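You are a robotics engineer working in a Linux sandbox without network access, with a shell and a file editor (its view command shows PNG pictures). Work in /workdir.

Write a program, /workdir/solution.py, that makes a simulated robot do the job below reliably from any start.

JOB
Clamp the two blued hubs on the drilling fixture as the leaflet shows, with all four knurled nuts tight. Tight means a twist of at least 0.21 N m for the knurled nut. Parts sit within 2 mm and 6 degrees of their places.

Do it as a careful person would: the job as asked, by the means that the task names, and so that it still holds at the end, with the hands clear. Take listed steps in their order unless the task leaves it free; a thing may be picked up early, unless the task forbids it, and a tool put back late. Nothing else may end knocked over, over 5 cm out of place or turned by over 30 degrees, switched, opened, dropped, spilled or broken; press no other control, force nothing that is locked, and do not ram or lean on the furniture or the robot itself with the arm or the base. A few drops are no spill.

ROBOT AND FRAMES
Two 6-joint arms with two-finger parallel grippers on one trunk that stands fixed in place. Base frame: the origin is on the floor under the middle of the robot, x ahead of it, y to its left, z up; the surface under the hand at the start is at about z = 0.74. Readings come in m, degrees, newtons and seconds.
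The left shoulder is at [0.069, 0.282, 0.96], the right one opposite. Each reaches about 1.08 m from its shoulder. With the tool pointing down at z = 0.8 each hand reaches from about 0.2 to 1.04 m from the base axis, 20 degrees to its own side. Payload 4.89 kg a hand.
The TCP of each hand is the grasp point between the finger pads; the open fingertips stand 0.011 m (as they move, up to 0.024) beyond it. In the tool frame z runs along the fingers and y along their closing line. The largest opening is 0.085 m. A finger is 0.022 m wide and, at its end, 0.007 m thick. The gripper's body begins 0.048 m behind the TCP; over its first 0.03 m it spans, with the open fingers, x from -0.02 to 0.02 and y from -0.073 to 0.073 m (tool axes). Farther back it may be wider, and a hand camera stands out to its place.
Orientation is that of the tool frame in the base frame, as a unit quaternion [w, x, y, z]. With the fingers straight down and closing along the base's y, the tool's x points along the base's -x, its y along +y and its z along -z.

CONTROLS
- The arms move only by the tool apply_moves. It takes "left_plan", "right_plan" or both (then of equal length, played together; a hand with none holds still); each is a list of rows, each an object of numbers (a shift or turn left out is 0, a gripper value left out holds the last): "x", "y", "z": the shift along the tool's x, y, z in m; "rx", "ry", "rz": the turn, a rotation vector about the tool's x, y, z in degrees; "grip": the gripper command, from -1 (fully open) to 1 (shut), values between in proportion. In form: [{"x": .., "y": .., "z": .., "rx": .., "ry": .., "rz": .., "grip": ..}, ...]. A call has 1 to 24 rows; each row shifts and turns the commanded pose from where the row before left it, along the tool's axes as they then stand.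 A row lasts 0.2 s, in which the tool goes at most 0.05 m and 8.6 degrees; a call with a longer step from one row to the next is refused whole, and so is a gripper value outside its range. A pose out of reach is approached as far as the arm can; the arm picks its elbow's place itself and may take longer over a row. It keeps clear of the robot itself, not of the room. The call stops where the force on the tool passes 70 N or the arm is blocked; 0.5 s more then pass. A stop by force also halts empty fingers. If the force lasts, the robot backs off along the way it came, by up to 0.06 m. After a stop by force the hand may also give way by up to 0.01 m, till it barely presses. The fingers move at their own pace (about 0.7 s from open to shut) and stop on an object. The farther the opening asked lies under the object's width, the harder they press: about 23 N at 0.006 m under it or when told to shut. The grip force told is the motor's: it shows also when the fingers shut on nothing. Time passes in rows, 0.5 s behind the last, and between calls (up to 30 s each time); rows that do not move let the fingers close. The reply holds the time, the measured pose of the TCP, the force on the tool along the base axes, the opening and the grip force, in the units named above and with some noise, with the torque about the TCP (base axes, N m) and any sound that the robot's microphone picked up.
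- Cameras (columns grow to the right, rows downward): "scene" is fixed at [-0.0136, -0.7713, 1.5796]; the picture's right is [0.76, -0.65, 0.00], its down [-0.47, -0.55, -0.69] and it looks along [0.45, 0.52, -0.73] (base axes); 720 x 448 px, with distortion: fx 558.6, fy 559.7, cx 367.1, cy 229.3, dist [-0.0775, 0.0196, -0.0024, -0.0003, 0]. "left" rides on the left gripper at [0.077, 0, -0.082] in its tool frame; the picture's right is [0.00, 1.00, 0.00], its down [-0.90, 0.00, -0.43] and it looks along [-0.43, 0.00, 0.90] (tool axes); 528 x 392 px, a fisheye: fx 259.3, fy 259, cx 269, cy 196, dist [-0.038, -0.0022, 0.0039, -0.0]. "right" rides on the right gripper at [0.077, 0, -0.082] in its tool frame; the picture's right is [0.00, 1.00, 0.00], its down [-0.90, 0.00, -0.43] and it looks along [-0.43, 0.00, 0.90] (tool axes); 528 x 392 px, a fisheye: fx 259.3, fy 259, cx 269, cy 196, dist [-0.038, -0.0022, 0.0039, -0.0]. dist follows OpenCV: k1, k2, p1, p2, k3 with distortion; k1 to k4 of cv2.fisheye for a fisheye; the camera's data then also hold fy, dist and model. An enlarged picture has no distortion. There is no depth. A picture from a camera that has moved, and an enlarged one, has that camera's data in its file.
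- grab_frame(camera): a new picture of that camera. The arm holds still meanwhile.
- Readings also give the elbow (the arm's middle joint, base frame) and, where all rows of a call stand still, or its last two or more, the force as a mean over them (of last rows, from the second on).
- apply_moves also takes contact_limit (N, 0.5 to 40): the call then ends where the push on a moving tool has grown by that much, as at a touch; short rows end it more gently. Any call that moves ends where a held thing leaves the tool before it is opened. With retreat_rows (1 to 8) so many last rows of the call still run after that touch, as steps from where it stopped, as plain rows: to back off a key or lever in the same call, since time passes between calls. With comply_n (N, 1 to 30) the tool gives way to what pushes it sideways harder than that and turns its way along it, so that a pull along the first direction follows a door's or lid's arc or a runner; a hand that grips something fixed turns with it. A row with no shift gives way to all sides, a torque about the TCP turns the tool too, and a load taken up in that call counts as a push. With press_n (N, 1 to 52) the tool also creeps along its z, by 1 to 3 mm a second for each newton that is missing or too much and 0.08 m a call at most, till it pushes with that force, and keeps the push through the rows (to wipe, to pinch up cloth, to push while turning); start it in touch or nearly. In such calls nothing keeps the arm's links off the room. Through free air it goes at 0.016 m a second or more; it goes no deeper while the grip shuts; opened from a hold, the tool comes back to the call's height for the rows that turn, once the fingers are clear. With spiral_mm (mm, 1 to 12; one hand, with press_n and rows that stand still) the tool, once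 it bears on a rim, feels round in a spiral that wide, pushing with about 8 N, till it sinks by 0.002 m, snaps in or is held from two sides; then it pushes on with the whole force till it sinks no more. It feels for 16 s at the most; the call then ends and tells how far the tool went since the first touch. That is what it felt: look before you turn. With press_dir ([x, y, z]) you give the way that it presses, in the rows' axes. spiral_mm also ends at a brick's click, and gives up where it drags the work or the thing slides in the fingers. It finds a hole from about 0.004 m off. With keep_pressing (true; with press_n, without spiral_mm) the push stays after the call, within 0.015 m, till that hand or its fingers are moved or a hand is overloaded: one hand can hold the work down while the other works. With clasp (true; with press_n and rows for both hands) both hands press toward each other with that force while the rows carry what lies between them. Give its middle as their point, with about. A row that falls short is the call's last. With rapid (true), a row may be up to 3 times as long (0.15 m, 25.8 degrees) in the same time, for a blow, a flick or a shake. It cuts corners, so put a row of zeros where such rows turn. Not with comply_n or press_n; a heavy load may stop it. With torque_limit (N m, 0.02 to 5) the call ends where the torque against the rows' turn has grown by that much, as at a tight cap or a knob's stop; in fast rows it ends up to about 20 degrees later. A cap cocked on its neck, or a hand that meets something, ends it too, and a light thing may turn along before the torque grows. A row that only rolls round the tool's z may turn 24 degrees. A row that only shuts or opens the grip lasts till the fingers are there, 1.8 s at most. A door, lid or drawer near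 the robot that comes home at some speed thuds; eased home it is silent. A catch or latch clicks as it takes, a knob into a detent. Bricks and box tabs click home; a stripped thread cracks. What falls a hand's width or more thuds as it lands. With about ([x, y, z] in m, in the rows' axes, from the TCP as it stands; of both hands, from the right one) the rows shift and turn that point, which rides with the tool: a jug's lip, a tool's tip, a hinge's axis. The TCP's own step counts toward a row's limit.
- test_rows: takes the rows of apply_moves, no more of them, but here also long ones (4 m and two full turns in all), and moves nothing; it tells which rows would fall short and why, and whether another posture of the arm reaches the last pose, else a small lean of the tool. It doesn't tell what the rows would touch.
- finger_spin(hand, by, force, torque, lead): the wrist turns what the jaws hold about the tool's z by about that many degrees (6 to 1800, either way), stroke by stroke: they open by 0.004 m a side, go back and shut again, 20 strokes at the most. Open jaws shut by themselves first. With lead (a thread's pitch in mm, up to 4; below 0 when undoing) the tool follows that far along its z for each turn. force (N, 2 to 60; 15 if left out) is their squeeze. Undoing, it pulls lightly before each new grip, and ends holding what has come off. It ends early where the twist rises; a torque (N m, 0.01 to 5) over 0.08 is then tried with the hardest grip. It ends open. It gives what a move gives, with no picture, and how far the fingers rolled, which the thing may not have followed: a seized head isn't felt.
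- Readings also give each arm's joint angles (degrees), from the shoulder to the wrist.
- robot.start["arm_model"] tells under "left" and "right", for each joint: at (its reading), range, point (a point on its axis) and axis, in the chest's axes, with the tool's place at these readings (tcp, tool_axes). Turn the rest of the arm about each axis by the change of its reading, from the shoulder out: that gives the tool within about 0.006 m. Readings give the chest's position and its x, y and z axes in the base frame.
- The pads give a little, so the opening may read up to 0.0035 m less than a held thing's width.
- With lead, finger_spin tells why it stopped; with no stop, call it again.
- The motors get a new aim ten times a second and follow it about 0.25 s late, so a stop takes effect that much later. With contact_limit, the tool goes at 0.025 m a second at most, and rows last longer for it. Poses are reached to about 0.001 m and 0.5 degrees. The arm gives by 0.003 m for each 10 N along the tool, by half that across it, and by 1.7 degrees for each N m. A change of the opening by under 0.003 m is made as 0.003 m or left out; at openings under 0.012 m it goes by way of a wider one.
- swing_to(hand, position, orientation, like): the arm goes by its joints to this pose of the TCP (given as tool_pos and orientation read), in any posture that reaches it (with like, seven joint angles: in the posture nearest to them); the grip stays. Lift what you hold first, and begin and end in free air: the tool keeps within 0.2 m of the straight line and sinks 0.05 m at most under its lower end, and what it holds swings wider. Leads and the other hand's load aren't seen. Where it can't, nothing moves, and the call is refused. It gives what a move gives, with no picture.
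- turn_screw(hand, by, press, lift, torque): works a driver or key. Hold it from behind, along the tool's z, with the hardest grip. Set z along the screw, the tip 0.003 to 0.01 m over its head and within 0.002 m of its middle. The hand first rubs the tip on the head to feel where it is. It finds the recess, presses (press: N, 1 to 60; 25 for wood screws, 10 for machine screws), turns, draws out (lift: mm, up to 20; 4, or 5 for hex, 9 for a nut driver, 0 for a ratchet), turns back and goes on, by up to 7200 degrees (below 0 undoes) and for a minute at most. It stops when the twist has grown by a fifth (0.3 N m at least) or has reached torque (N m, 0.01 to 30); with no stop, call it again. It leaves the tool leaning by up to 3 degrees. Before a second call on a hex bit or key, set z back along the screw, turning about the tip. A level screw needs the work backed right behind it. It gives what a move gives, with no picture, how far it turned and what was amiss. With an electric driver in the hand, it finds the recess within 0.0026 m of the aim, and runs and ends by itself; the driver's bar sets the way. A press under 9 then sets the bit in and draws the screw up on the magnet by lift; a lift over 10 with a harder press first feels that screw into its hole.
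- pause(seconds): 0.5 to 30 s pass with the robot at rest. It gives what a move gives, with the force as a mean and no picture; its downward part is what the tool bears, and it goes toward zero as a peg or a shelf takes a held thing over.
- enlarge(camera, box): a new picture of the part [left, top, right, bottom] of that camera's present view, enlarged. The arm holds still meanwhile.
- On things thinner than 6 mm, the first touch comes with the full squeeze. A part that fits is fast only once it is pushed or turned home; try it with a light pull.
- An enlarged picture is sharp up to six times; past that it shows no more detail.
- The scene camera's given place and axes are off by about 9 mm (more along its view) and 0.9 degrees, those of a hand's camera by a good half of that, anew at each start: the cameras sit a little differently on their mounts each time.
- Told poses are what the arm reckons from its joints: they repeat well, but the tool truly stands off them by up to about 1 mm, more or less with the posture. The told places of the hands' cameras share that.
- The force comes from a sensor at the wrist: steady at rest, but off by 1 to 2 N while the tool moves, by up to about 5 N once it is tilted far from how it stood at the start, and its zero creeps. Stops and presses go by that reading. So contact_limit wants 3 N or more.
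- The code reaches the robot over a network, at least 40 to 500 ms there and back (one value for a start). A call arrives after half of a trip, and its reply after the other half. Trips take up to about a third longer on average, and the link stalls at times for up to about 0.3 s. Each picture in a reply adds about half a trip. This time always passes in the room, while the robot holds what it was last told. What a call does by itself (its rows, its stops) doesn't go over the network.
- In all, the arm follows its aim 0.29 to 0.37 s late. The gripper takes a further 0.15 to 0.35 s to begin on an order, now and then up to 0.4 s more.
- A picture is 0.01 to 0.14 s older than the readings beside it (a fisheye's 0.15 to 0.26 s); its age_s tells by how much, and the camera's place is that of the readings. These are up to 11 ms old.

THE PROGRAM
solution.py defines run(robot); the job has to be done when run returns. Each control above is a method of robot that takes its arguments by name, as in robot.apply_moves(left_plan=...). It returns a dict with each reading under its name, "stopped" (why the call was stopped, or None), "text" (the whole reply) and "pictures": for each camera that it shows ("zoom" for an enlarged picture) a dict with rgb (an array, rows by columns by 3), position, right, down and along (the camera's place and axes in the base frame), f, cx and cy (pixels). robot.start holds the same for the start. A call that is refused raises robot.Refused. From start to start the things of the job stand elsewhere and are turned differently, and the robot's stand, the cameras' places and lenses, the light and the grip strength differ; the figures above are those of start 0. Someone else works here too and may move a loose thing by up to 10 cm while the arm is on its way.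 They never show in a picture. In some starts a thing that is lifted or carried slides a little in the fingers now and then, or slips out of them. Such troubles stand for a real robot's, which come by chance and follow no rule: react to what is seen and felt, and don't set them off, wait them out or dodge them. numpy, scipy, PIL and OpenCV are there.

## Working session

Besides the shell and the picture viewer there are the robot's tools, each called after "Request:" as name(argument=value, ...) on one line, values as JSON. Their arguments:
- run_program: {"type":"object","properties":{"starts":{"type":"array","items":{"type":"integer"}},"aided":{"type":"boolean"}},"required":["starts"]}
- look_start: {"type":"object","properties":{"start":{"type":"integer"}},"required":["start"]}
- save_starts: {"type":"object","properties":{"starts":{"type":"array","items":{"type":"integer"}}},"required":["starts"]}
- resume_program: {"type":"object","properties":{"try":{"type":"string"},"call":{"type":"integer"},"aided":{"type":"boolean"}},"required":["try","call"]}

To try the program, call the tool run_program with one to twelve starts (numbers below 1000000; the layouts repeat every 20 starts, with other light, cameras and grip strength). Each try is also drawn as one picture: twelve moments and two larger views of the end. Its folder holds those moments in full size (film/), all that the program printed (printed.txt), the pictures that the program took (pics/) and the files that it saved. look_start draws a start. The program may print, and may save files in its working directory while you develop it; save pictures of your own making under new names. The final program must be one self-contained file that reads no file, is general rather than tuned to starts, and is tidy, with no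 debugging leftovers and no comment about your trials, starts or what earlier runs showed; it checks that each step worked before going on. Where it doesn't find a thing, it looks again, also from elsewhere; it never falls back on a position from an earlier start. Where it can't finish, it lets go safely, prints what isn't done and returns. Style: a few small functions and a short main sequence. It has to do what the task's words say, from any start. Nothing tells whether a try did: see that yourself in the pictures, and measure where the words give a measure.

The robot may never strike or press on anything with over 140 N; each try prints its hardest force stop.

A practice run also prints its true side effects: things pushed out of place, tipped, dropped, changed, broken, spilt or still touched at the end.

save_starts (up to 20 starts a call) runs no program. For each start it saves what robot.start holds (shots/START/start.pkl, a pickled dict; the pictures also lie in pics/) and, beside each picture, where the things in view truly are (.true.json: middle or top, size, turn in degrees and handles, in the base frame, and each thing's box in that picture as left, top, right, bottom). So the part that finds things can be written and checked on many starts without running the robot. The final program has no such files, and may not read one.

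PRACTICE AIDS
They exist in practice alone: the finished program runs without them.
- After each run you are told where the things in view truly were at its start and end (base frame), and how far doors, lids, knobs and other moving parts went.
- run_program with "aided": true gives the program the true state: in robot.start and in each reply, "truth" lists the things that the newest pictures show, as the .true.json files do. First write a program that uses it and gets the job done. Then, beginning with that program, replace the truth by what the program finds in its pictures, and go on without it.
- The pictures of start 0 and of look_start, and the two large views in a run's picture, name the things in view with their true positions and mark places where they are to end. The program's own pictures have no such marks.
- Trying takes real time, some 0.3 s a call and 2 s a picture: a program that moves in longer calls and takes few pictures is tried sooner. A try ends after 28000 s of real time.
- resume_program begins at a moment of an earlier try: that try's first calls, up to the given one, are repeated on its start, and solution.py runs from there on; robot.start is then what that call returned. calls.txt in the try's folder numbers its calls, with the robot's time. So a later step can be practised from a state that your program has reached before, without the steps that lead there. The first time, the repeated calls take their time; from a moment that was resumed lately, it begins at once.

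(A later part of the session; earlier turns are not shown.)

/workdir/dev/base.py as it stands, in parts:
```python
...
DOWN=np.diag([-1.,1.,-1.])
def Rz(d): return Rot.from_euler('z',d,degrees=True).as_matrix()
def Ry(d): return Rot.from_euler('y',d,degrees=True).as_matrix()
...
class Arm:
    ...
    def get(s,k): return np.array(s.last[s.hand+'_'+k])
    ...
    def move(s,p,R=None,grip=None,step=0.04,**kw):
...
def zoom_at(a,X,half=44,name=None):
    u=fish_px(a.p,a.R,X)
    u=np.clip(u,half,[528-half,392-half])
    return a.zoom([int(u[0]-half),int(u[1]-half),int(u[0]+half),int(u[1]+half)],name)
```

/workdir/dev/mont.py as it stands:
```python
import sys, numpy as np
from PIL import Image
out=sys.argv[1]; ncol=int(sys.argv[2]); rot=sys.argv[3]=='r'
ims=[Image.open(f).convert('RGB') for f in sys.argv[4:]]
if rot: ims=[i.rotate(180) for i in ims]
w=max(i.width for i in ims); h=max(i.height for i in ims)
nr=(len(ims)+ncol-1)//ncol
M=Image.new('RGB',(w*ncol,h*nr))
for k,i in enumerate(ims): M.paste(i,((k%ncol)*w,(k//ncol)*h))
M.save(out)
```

View /tmp/m.png

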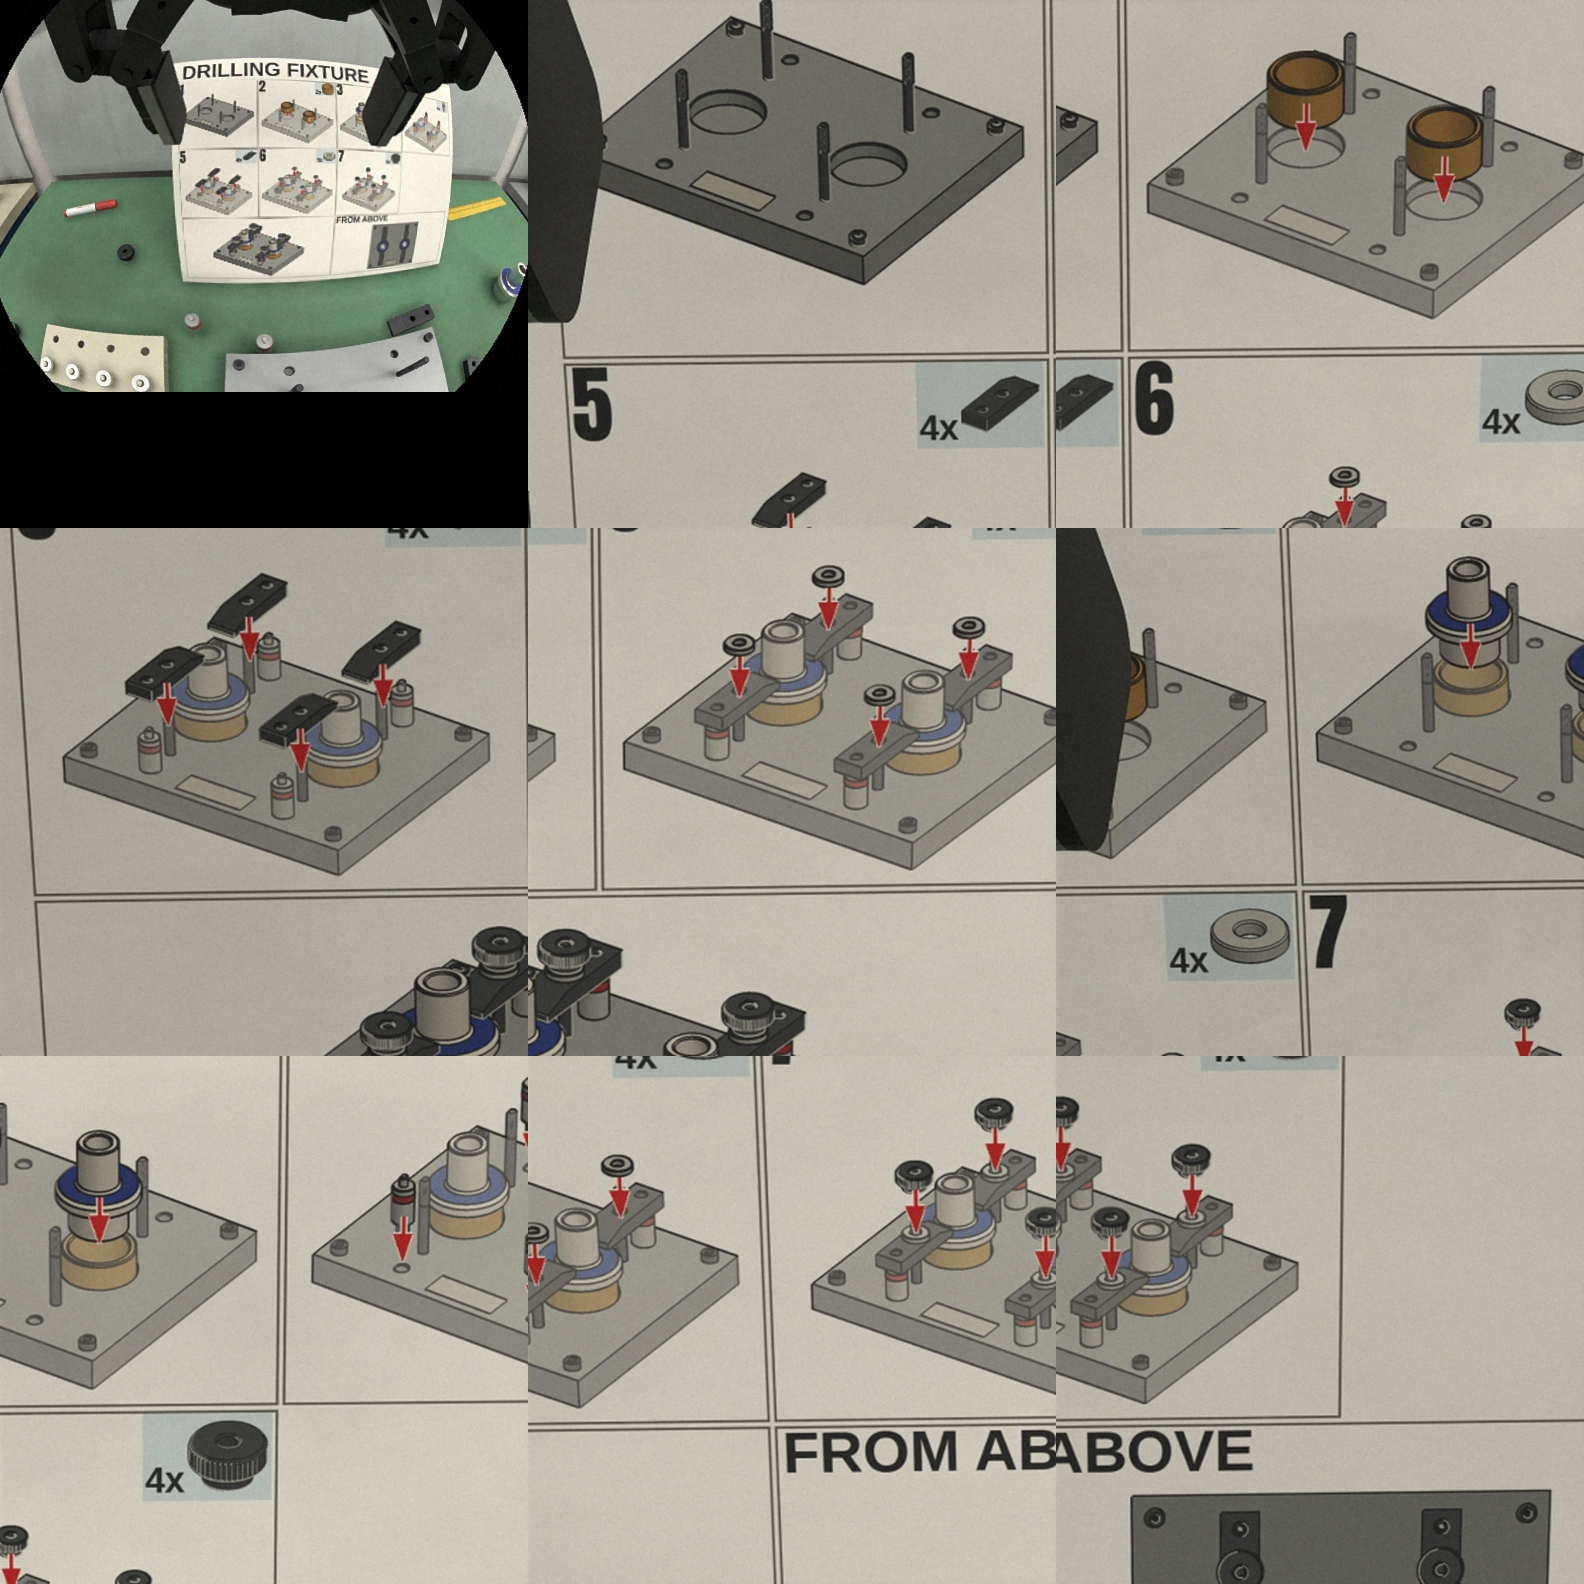

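```bash
cd /workdir; cat >> dev/base.py <<'EOF'

SHOTS=[]
def shot(a,X,half,tag=''):
    p=zoom_at(a,X,half); p=dict(p); p['tool']=(a.p,a.R); p['tag']=tag; p['hand']=a.hand; p['joints']=a.get('joint angles')
    SHOTS.append(p); return p
def dump(): pickle.dump(SHOTS,open('shots.pkl','wb'))
def aim(X,dist,yaw,tilt=0,off=0):
    """tool pose from which X is at dist along a ray 'off' degrees from the optical axis (toward the fingers if >0)"""
    R=Rz(yaw)@Ry(-tilt)@DOWN
    an=np.radians(25.45+off); d=R@np.array([-np.sin(an),0,np.cos(an)])
    return np.array(X)-d*dist-R@np.array([0.077,0,-0.082]),R
EOF
cat > /tmp/t.py <<'EOF'
def run(robot):
    a=Arm(robot,'right')
    C=np.array([0.44,-0.155,0.76])
    for yaw,dist,tilt,off in [(0,0.33,0,-15),(60,0.33,0,-15),(120,0.33,0,-15),(170,0.33,0,-15),(90,0.4,0,-5),(0,0.28,-15,-5),(-60,0.33,0,-15),(-120,0.33,0,-15),(-60,0.3,15,-10),(0,0.3,15,-10)]:
        r=a.move(*aim(C,dist,yaw,tilt,off)); r=robot.pause(seconds=0.5); a.last=r
        print(yaw,a.p,aim(C,dist,yaw,tilt,off)[0],a.get('joint angles'),r['stopped'])
        shot(a,C,125,'plate')
    # parts
    a.move(np.array([0.4,-0.35,1.0]),DOWN)
    for X,yaw in [([0.406,-0.437,0.776],-90),([0.446,-0.352,0.746],0),([0.47,-0.606,0.746],-25)]:
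        for tilt,off,dist in [(0,-25,0.2),(25,0,0.19)]:
            p,R=aim(X,dist,yaw,tilt,off)
            a.move(np.array([p[0],p[1],0.95]),R); a.move(p,R); a.last=robot.pause(seconds=0.5)
            print(a.p,a.last['stopped'])
            shot(a,X,70,'part')
            a.move(np.array([p[0],p[1],0.95]),R)
    dump()
EOF
cat dev/base.py /tmp/t.py > solution.py; python3 - <<'EOF'
import sys; sys.path.insert(0,'/workdir/dev')
from base import *
for X,yaw in [([0.406,-0.437,0.776],-90),([0.446,-0.352,0.746],0),([0.47,-0.606,0.746],-25)]:
        for tilt,off,dist in [(0,-25,0.2),(25,0,0.19)]:
            print(aim(X,dist,yaw,tilt,off)[0])
for yaw,dist,tilt,off in [(0,0.33,0,-15),(90,0.4,0,-5),(0,0.28,-15,-5),(-60,0.3,15,-10),(0,0.3,15,-10)]: print(aim([0.44,-0.155,0.76],dist,yaw,tilt,off)[0])
EOF
```

```text
[ 0.406      -0.51242922  0.89399383]
[ 0.406      -0.39493725  0.85520712]
[ 0.52142922 -0.352       0.86399383]
[ 0.40393725 -0.352       0.82520712]
[ 0.53836209 -0.63787777  0.86399383]
[ 0.4318782  -0.58822351  0.82520712]
[ 0.45714546 -0.155       1.00252648]
[ 0.44       -0.21775594  1.05279098]
[ 0.46655955 -0.155       0.93959926]
[ 0.41178179 -0.10612462  0.95934467]
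[ 0.38356357 -0.155       0.95934467]
```

Request:
run_program(starts=[0])

```text
start 0: the program ran to its end; ended at 85 s after 61 calls; force stops 0; side effects: none; picture: runs/005_start0/film.png
truly, at the start (base frame, m): nest ring middle [0.317, 0.082, 0.756], turned -56.0 degrees; blued hub middle [0.406, -0.437, 0.776], turned -52.0 degrees; nest ring middle [0.345, 0.214, 0.756], turned -92.0 degrees; blued hub middle [0.575, -0.505, 0.776], turned -22.0 degrees; heel post middle [0.566, -0.058, 0.765], turned 69.0 degrees; strap clamp middle [0.293, -0.249, 0.746], turned -87.0 degrees; thick washer middle [0.48, 0.228, 0.768], turned -82.0 degrees; heel post middle [0.32, -0.116, 0.765], turned -83.0 degrees; strap clamp middle [0.58, -0.267, 0.746], turned -173.0 degrees; thick washer middle [0.487, 0.179, 0.768], turned -82.0 degrees; heel post middle [0.455, 0.025, 0.765], turned -13.0 degrees; strap clamp middle [0.446, -0.352, 0.746], turned -97.0 degrees; thick washer middle [0.494, 0.129, 0.768], turned -82.0 degrees; heel post middle [0.59, 0.025, 0.765], turned -20.0 degrees; strap clamp middle [0.47, -0.606, 0.746], turned 155.0 degrees; thick washer middle [0.501, 0.08, 0.768], turned -82.0 degrees
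truly, at the end (base frame, m): nest ring middle [0.317, 0.082, 0.756], turned -56.0 degrees; blued hub middle [0.406, -0.437, 0.776], turned -52.0 degrees; nest ring middle [0.345, 0.214, 0.756], turned -92.0 degrees; blued hub middle [0.575, -0.505, 0.776], turned -22.0 degrees; heel post middle [0.566, -0.058, 0.765], turned 69.0 degrees; thick washer middle [0.48, 0.228, 0.768], turned -82.0 degrees; heel post middle [0.32, -0.116, 0.765], turned -83.0 degrees; strap clamp middle [0.58, -0.267, 0.746], turned -173.0 degrees; thick washer middle [0.487, 0.179, 0.768], turned -82.0 degrees; heel post middle [0.455, 0.025, 0.765], turned -13.0 degrees; strap clamp middle [0.446, -0.352, 0.746], turned -97.0 degrees; thick washer middle [0.494, 0.129, 0.768], turned -82.0 degrees; heel post middle [0.59, 0.025, 0.765], turned -20.0 degrees; strap clamp middle [0.47, -0.606, 0.746], turned 155.0 degrees; thick washer middle [0.501, 0.08, 0.768], turned -82.0 degrees; knurled nut middle [0.334, 0.294, 0.748], turned -26.0 degrees
0 [ 0.457  -0.1545  1.0029] [ 0.45714546 -0.155       1.00252648] [ 17.5  -1.1   0.  112.  110.9  90.   17.5] None
60 [ 0.4482 -0.1407  1.0024] [ 0.44857273 -0.1401516   1.00252648] [ 19.5  -0.9   0.  111.9 111.   90.  -40.5] None
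120 [ 0.4317 -0.1402  1.0025] [ 0.43142727 -0.1401516   1.00252648] [ 20.2  -2.8   0.  113.7 111.   90.  -99.7] None
170 [ 0.423  -0.1519  1.0027] [ 0.42311502 -0.15202272  1.00252648] [  19.2   -4.6    0.   115.3  110.4   90.1 -150.8] None
90 [ 0.4396 -0.2175  1.053 ] [ 0.44       -0.21775594  1.05279098] [  9.9 -10.1   0.  112.4 102.4  90.  -80.4] None
0 [ 0.467  -0.1553  0.9394] [ 0.46655955 -0.155       0.93959926] [ 15.1  10.4   0.  106.9 103.   86.2  14.5] None
-60 [ 0.4487 -0.1691  1.0025] [ 0.44857273 -0.1698484   1.00252648] [ 16.   -3.2   0.  114.  110.9  90.   76.2] None
-120 [ 0.4315 -0.1702  1.0026] [ 0.43142727 -0.1698484   1.00252648] [ 16.6  -5.3   0.  116.1 110.8  90.1 136.6] None
-60 [ 0.4117 -0.1057  0.9595] [ 0.41178179 -0.10612462  0.95934467] [ 33.    3.5   0.  115.3 118.1 104.8  93.2] None
0 [ 0.384  -0.1556  0.9593] [ 0.38356357 -0.155       0.95934467] [ 24.2 -11.2   0.  133.1 135.4  96.1  23.4] None
[ 0.4064 -0.5119  0.8933] None
[ 0.405  -0.3948  0.8548] None
[ 0.5211 -0.3523  0.8639] None
[ 0.4031 -0.3529  0.8673] None
[ 0.5379 -0.6382  0.8641] None
[ 0.431  -0.5874  0.8261] None
```

```bash
cd /workdir; d=$(ls -d runs/* | tail -1); python3 dev/mont.py /tmp/m.png 3 n $(ls $d/pics/*.png | grep -v 000_ | head -9); python3 dev/mont.py /tmp/m2.png 3 n $(ls $d/pics/*.png | grep -v 000_ | tail -6)
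```

```text
(no output)
```

View /tmp/m.png

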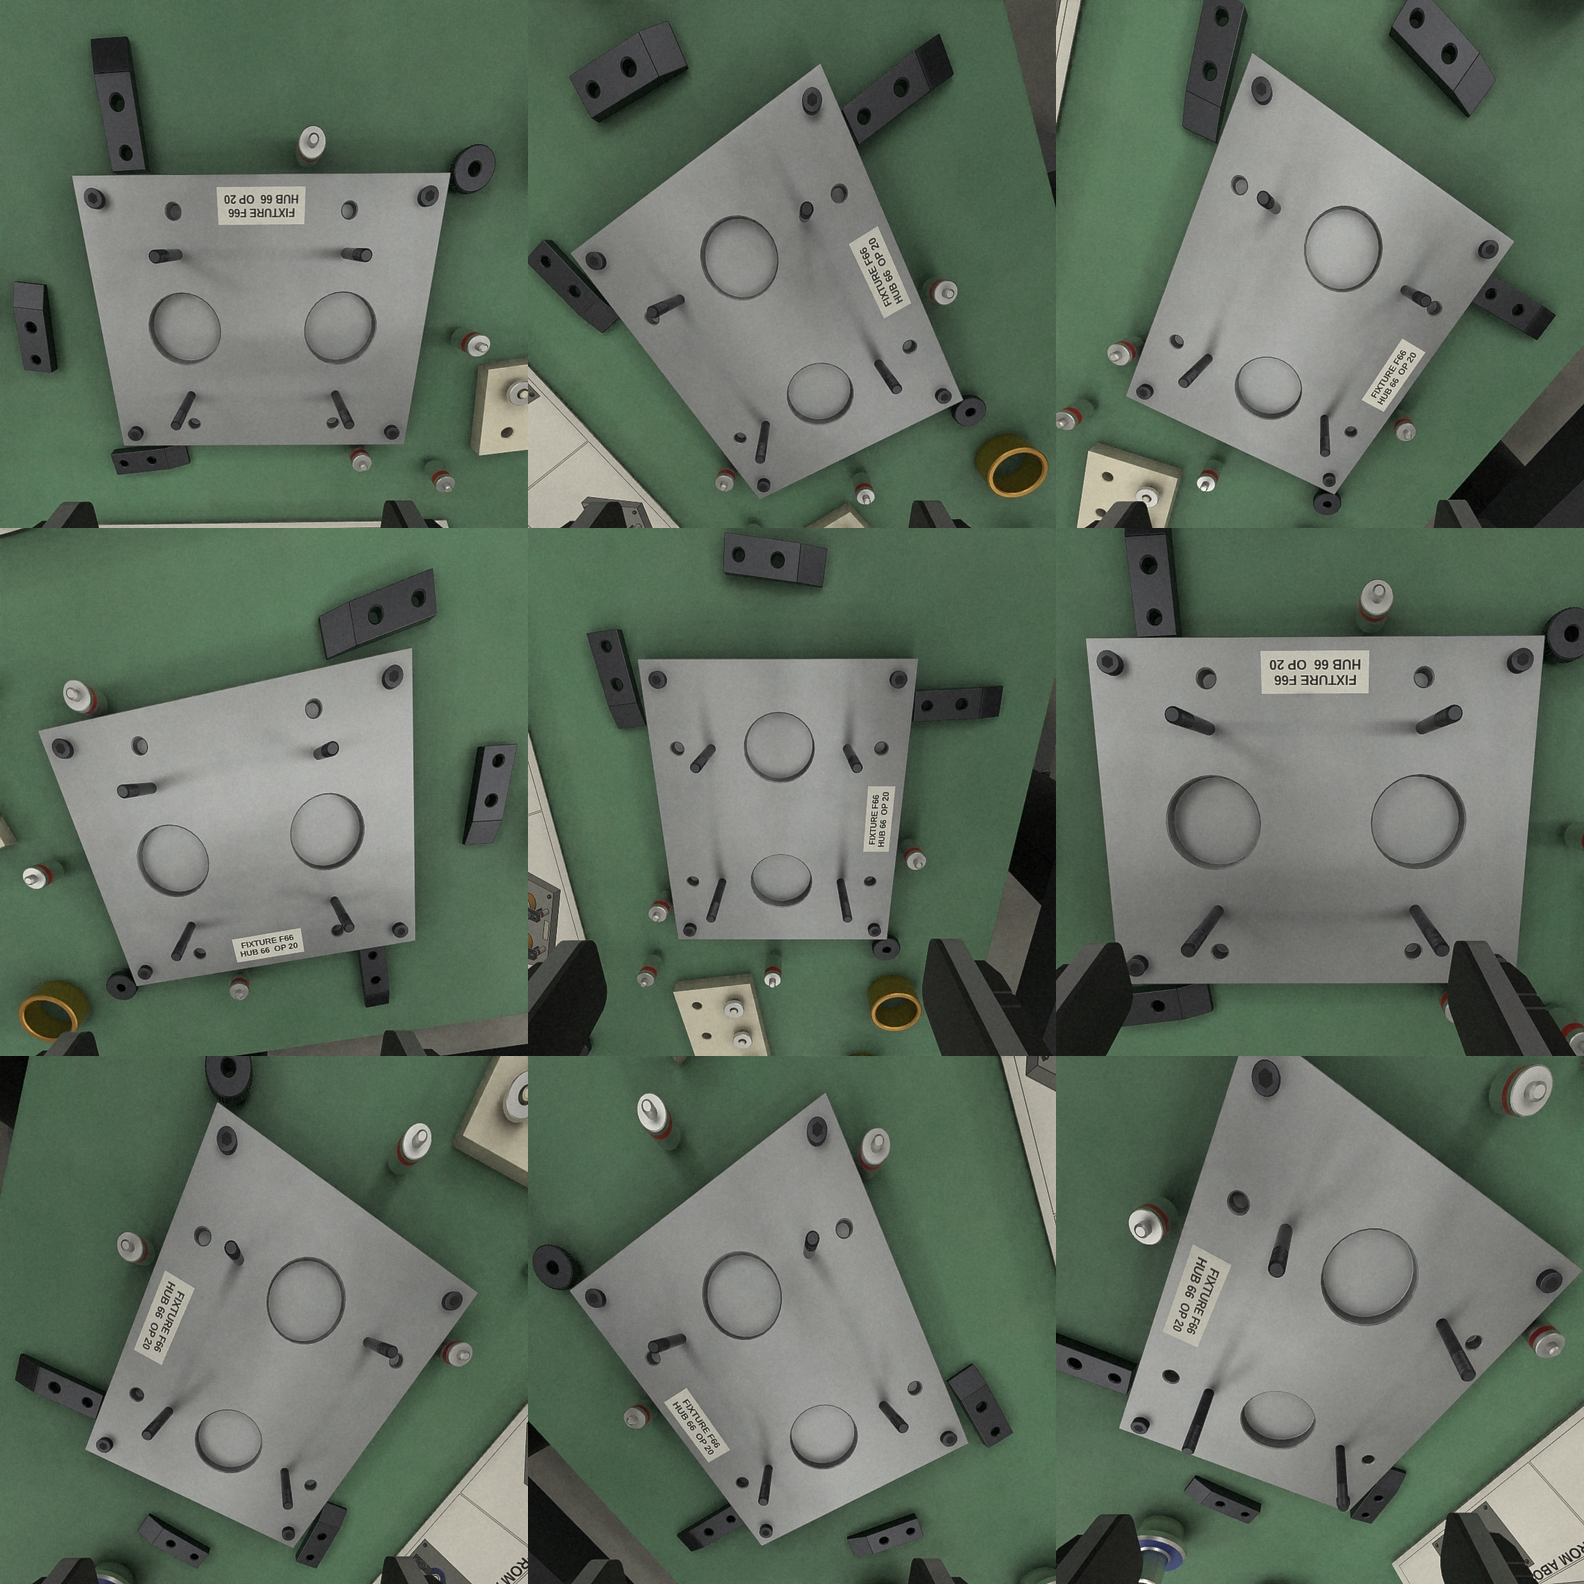

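View /tmp/m2.png

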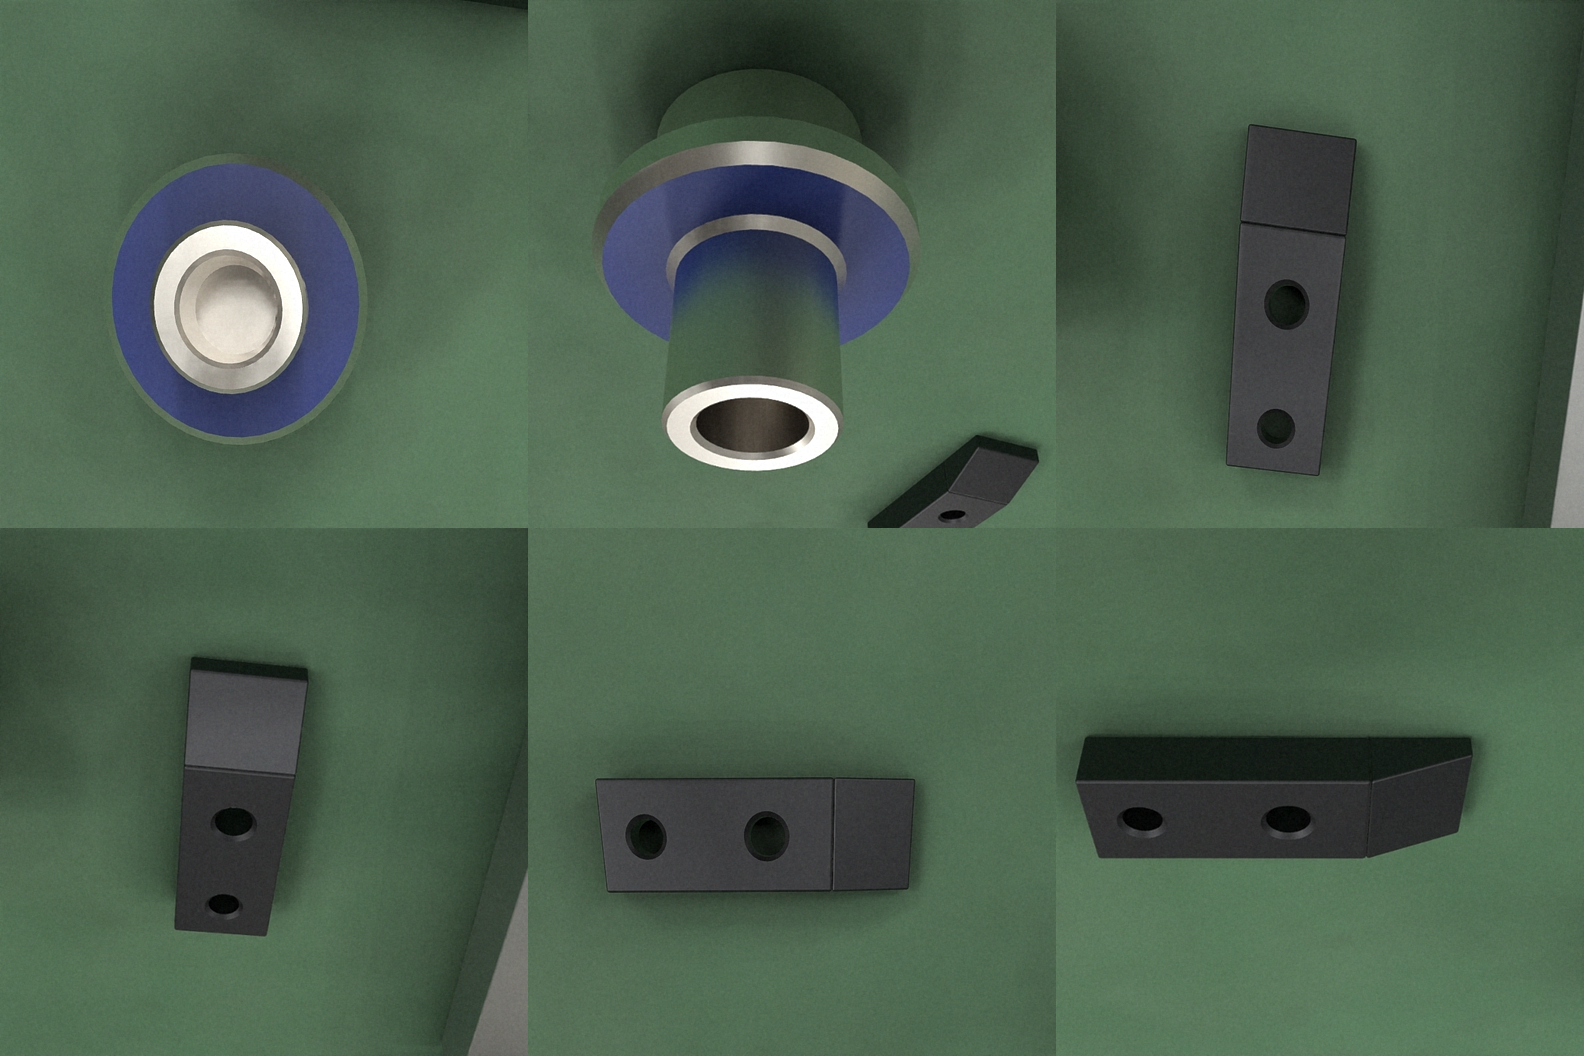

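```bash
cd /workdir; cat > dev/vis.py <<'EOF'
import numpy as np, cv2, pickle
from scipy.spatial.transform import Rotation as Rot
from scipy.optimize import least_squares
from scipy.ndimage import map_coordinates, gaussian_filter1d
from PIL import Image
class Cam:
    def __init__(s,p,cal=np.zeros(7)):
        s.pic=p; s.rgb=p['rgb']; s.R0=np.array([p['right'],p['down'],p['along']]).T
        u,_,vt=np.linalg.svd(s.R0); s.R0=u@vt
        s.p0=np.array(p['position']); s.c=np.array([p['cx'],p['cy']]); s.set(cal)
        s.img=cv2.GaussianBlur(s.rgb.astype(np.float32),(0,0),0.8); s.g=s.img.mean(2)
    def set(s,cal):
        s.R=s.R0@Rot.from_rotvec(cal[3:6]).as_matrix(); s.p=s.p0+s.R0@cal[:3]; s.f=s.pic['f']*(1+cal[6]); return s
    def px(s,X):
        v=(np.asarray(X)-s.p)@s.R; return s.f*v[...,:2]/v[...,2:]+s.c
    def ray(s,u):
        u=np.asarray(u,float); v=np.concatenate([(u-s.c)/s.f,np.ones(u.shape[:-1]+(1,))],-1); return v@s.R.T
    def on(s,u,z):
        d=s.ray(u); return s.p+d*((z-s.p[2])/d[...,2:])
def edges(img,u,n,reach,pol):
    t=np.arange(-reach,reach+.01,0.5)
    P=u[:,None]+n[:,None]*t[None,:,None]
    pr=map_coordinates(img,[P[...,1],P[...,0]],order=1,mode='nearest')
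    g=np.gradient(pr,axis=1)*2; g=np.abs(g) if pol==0 else g*pol
    k=np.clip(g.argmax(1),1,len(t)-2); i=np.arange(len(u))
    a,b,c=g[i,k-1],g[i,k],g[i,k+1]
    off=t[k]+0.5*np.clip(0.5*(a-c)/np.minimum(a-2*b+c,-1e-6),-1,1)
    ok=(P[:,0].min(1)>1)&(P[:,-1].min(1)>1)&(P[:,0].max(1)<img.shape[0]-2)&(P[:,-1].max(1)<img.shape[0]-2)
    return u+n*off[:,None],b*ok
EOF
cat > /tmp/cal.py <<'EOF'
import sys; sys.path.insert(0,'/workdir/dev')
from vis import *
S=[s for s in pickle.load(open('runs/005_start0/shots.pkl','rb')) if s['tag']=='plate']
cams=[Cam(s) for s in S]
print(cams[0].on([[72,176],[450,173],[405,443],[124,445]],0.765), S[0]['f'],S[0]['cx'],S[0]['cy'])
def model(q):
    cx,cy,z,yaw,a,b=q
    t=np.linspace(-.95,.95,30); P=[];N=[]
    for sx in (-1,1):
        P+= [[sx*a,b*k,0] for k in t]; N+=[[sx,0,0]]*30
        P+= [[a*k,sx*b,0] for k in t]; N+=[[0,sx,0]]*30
    R=Rot.from_euler('z',yaw).as_matrix()
    return np.array(P)@R.T+[cx,cy,z], np.array(N)@R.T
c=cams[0].on([[72,176],[450,173],[405,443],[124,445]],0.765)
x=np.r_[c.mean(0),0,0.11,0.125,np.zeros(7)]
for reach in [14,8,4,2,2]:
    obs=[]
    P,N=model(x[:6])
    for c in cams:
        c.set(x[6:]); u=c.px(P); T=np.cross(N,[0,0,1]); tt=c.px(P+T*1e-3)-u; n=np.c_[tt[:,1],-tt[:,0]]; n/=np.linalg.norm(n,axis=1)[:,None]
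        n*=np.sign(((c.px(P+N*1e-3)-u)*n).sum(1))[:,None]
        e,w=edges(c.img[...,2],u,n,reach,-1); obs.append((e,n,w>4))
    def res(x):
        P,N=model(x[:6]); return np.concatenate([((c.set(x[6:]).px(P)-e)*n).sum(1)[k] for c,(e,n,k) in zip(cams,obs)])
    r=least_squares(res,x,loss='soft_l1',f_scale=0.3,x_scale='jac'); x=r.x
    print(reach,np.round(x,5),np.median(abs(r.fun)))
P,N=model(x[:6])
for c,(e,n,k) in zip(cams,obs):
    d=((c.set(x[6:]).px(P)-e)*n).sum(1); print([round(float(np.median(d[i*30:i*30+30][k[i*30:i*30+30]])),2) if k[i*30:i*30+30].any() else None for i in range(4)])
np.save('/tmp/x0.npy',x)
EOF
python3 /tmp/cal.py
```

```text
[[ 0.33534289 -0.29477348  0.765     ]
 [ 0.33398018 -0.02199934  0.765     ]
 [ 0.55525468 -0.01949688  0.765     ]
 [ 0.5570652  -0.29393845  0.765     ]] 373.2 266.5 422.3
14 [ 4.4523e-01 -1.5010e-01  7.6526e-01  1.3000e-03  1.0961e-01  1.3421e-01
  8.8600e-03 -6.6000e-04  2.7200e-03  1.2800e-03 -2.1200e-03  1.6600e-03
  5.5600e-03] 0.1780652898096009
8 [ 4.4522e-01 -1.4977e-01  7.6520e-01 -2.2900e-03  1.0964e-01  1.3469e-01
  8.8000e-03 -7.0000e-04  4.1100e-03  1.3400e-03 -2.8900e-03  6.1800e-03
  4.2000e-04] 0.1477762196577999
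4 [ 4.4520e-01 -1.4977e-01  7.6522e-01 -2.1100e-03  1.0967e-01  1.3471e-01
  8.7600e-03 -7.6000e-04  4.1200e-03  1.1600e-03 -2.7500e-03  6.0500e-03
  1.4000e-04] 0.13409766157399258
2 [ 4.4520e-01 -1.4977e-01  7.6522e-01 -2.1100e-03  1.0967e-01  1.3472e-01
  8.7700e-03 -7.5000e-04  4.1200e-03  1.1900e-03 -2.7700e-03  6.0300e-03
  1.4000e-04] 0.13030394391127118
2 [ 4.4520e-01 -1.4977e-01  7.6522e-01 -2.1100e-03  1.0967e-01  1.3472e-01
  8.7700e-03 -7.6000e-04  4.1300e-03  1.1800e-03 -2.7600e-03  6.0200e-03
  1.2000e-04] 0.13148499405200423
[0.01, 0.09, -0.08, -0.12]
[0.08, -0.05, 0.06, 0.25]
[-0.35, 0.21, 0.5, -0.06]
[0.11, -0.13, -0.18, 0.13]
[0.1, -0.12, -0.17, 0.09]
[-0.0, 0.21, -0.09, -0.12]
[-0.18, 0.02, 0.09, -0.03]
[0.03, 0.14, 0.09, 0.15]
[-0.28, -0.07, 0.04, -0.27]
[0.24, -0.33, -0.23, 0.18]
```

```bash
cd /workdir; cat > /tmp/t.py <<'EOF'
def run(robot):
    a=Arm(robot,'right')
    L=[([0.445,-0.085,0.765],0,'pocket',[(0,-25,0.2),(15,0,0.24)],50),
       ([0.525,-0.215,0.79],-90,'stud',[(0,-25,0.2),(40,0,0.17)],70),
       ([0.59,0.025,0.765],60,'post',[(0,-25,0.18),(40,0,0.17)],55),
       ([0.501,0.08,0.768],0,'washer',[(0,-25,0.17),(35,0,0.2)],44),
       ([0.317,0.082,0.756],60,'ring',[(0,-25,0.18),(25,0,0.2)],60),
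       ([0.334,0.294,0.748],60,'nut',[(0,-25,0.16),(40,0,0.15)],44),
       ([0.575,-0.505,0.776],-20,'hub',[(45,0,0.2)],80)]
    for X,yaw,tag,views,half in L:
        for tilt,off,dist in views:
            p,R=aim(X,dist,yaw,tilt,off)
            a.move(np.array([p[0],p[1],0.95]),R); a.move(p,R); a.last=robot.pause(seconds=0.5)
            print(tag,a.p,p,a.last['stopped'])
            shot(a,X,half,tag)
            a.move(np.array([p[0],p[1],0.95]),R)
    dump()
EOF
cat dev/base.py /tmp/t.py > solution.py
```

```text
(no output)
```

Request:
run_program(starts=[0])

```text
start 0: the program ran to its end; ended at 97 s after 65 calls; force stops 0; side effects: none; picture: runs/006_start0/film.png
truly, at the start (base frame, m): nest ring middle [0.317, 0.082, 0.756], turned -56.0 degrees; blued hub middle [0.406, -0.437, 0.776], turned -52.0 degrees; nest ring middle [0.345, 0.214, 0.756], turned -92.0 degrees; blued hub middle [0.575, -0.505, 0.776], turned -22.0 degrees; heel post middle [0.566, -0.058, 0.765], turned 69.0 degrees; strap clamp middle [0.293, -0.249, 0.746], turned -87.0 degrees; thick washer middle [0.48, 0.228, 0.768], turned -82.0 degrees; heel post middle [0.32, -0.116, 0.765], turned -83.0 degrees; strap clamp middle [0.58, -0.267, 0.746], turned -173.0 degrees; thick washer middle [0.487, 0.179, 0.768], turned -82.0 degrees; heel post middle [0.455, 0.025, 0.765], turned -13.0 degrees; strap clamp middle [0.446, -0.352, 0.746], turned -97.0 degrees; thick washer middle [0.494, 0.129, 0.768], turned -82.0 degrees; heel post middle [0.59, 0.025, 0.765], turned -20.0 degrees; strap clamp middle [0.47, -0.606, 0.746], turned 155.0 degrees; thick washer middle [0.501, 0.08, 0.768], turned -82.0 degrees
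truly, at the end (base frame, m): nest ring middle [0.317, 0.082, 0.756], turned -56.0 degrees; blued hub middle [0.406, -0.437, 0.776], turned -52.0 degrees; nest ring middle [0.345, 0.214, 0.756], turned -92.0 degrees; blued hub middle [0.575, -0.505, 0.776], turned -22.0 degrees; heel post middle [0.566, -0.058, 0.765], turned 69.0 degrees; strap clamp middle [0.293, -0.249, 0.746], turned -87.0 degrees; thick washer middle [0.48, 0.228, 0.768], turned -82.0 degrees; heel post middle [0.32, -0.116, 0.765], turned -83.0 degrees; strap clamp middle [0.58, -0.267, 0.746], turned -173.0 degrees; thick washer middle [0.487, 0.179, 0.768], turned -82.0 degrees; heel post middle [0.455, 0.025, 0.765], turned -13.0 degrees; strap clamp middle [0.446, -0.352, 0.746], turned -97.0 degrees; thick washer middle [0.494, 0.129, 0.768], turned -82.0 degrees; heel post middle [0.59, 0.025, 0.765], turned -20.0 degrees; strap clamp middle [0.47, -0.606, 0.746], turned 155.0 degrees; thick washer middle [0.501, 0.08, 0.768], turned -82.0 degrees
pocket [ 0.5208 -0.0849  0.8829] [ 0.52042922 -0.085       0.88299383] None
pocket [ 0.3851 -0.0847  0.8888] [ 0.38489124 -0.085       0.88835653] None
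stud [ 0.5252 -0.2903  0.9079] [ 0.525      -0.29042922  0.90799383] None
stud [ 0.5236 -0.1721  0.8471] [ 0.525      -0.17206217  0.84731182] None
post [0.6275 0.0901 0.8637] [0.62779315 0.09045965 0.86299445] None
post [ 0.5682 -0.0114  0.8221] [ 0.56853108 -0.01218525  0.82231182] None
washer [0.5771 0.0809 0.8558] [0.57666484 0.08       0.85599476] None
washer [0.4378 0.0799 0.842 ] [0.43712285 0.08       0.8436315 ] None
ring [0.3556 0.1472 0.8542] [0.35479315 0.14745965 0.85399445] None
ring [0.2908 0.0388 0.8416] [0.29211328 0.03889493 0.84157464] None
nut [0.3719 0.3598 0.8266] [0.37187169 0.35959569 0.82599507] None
nut [0.3219 0.2732 0.7974] [0.32162708 0.27256947 0.79700208] None
hub [ 0.5035 -0.4781  0.8396] [ 0.50354578 -0.47899279  0.83939033] None
```

```bash
cd /workdir; d=$(ls -d runs/* | tail -1); python3 dev/mont.py /tmp/m.png 4 r $(ls $d/pics/*.png | grep -v 000_ | head -12)
```

```text
(no output)
```

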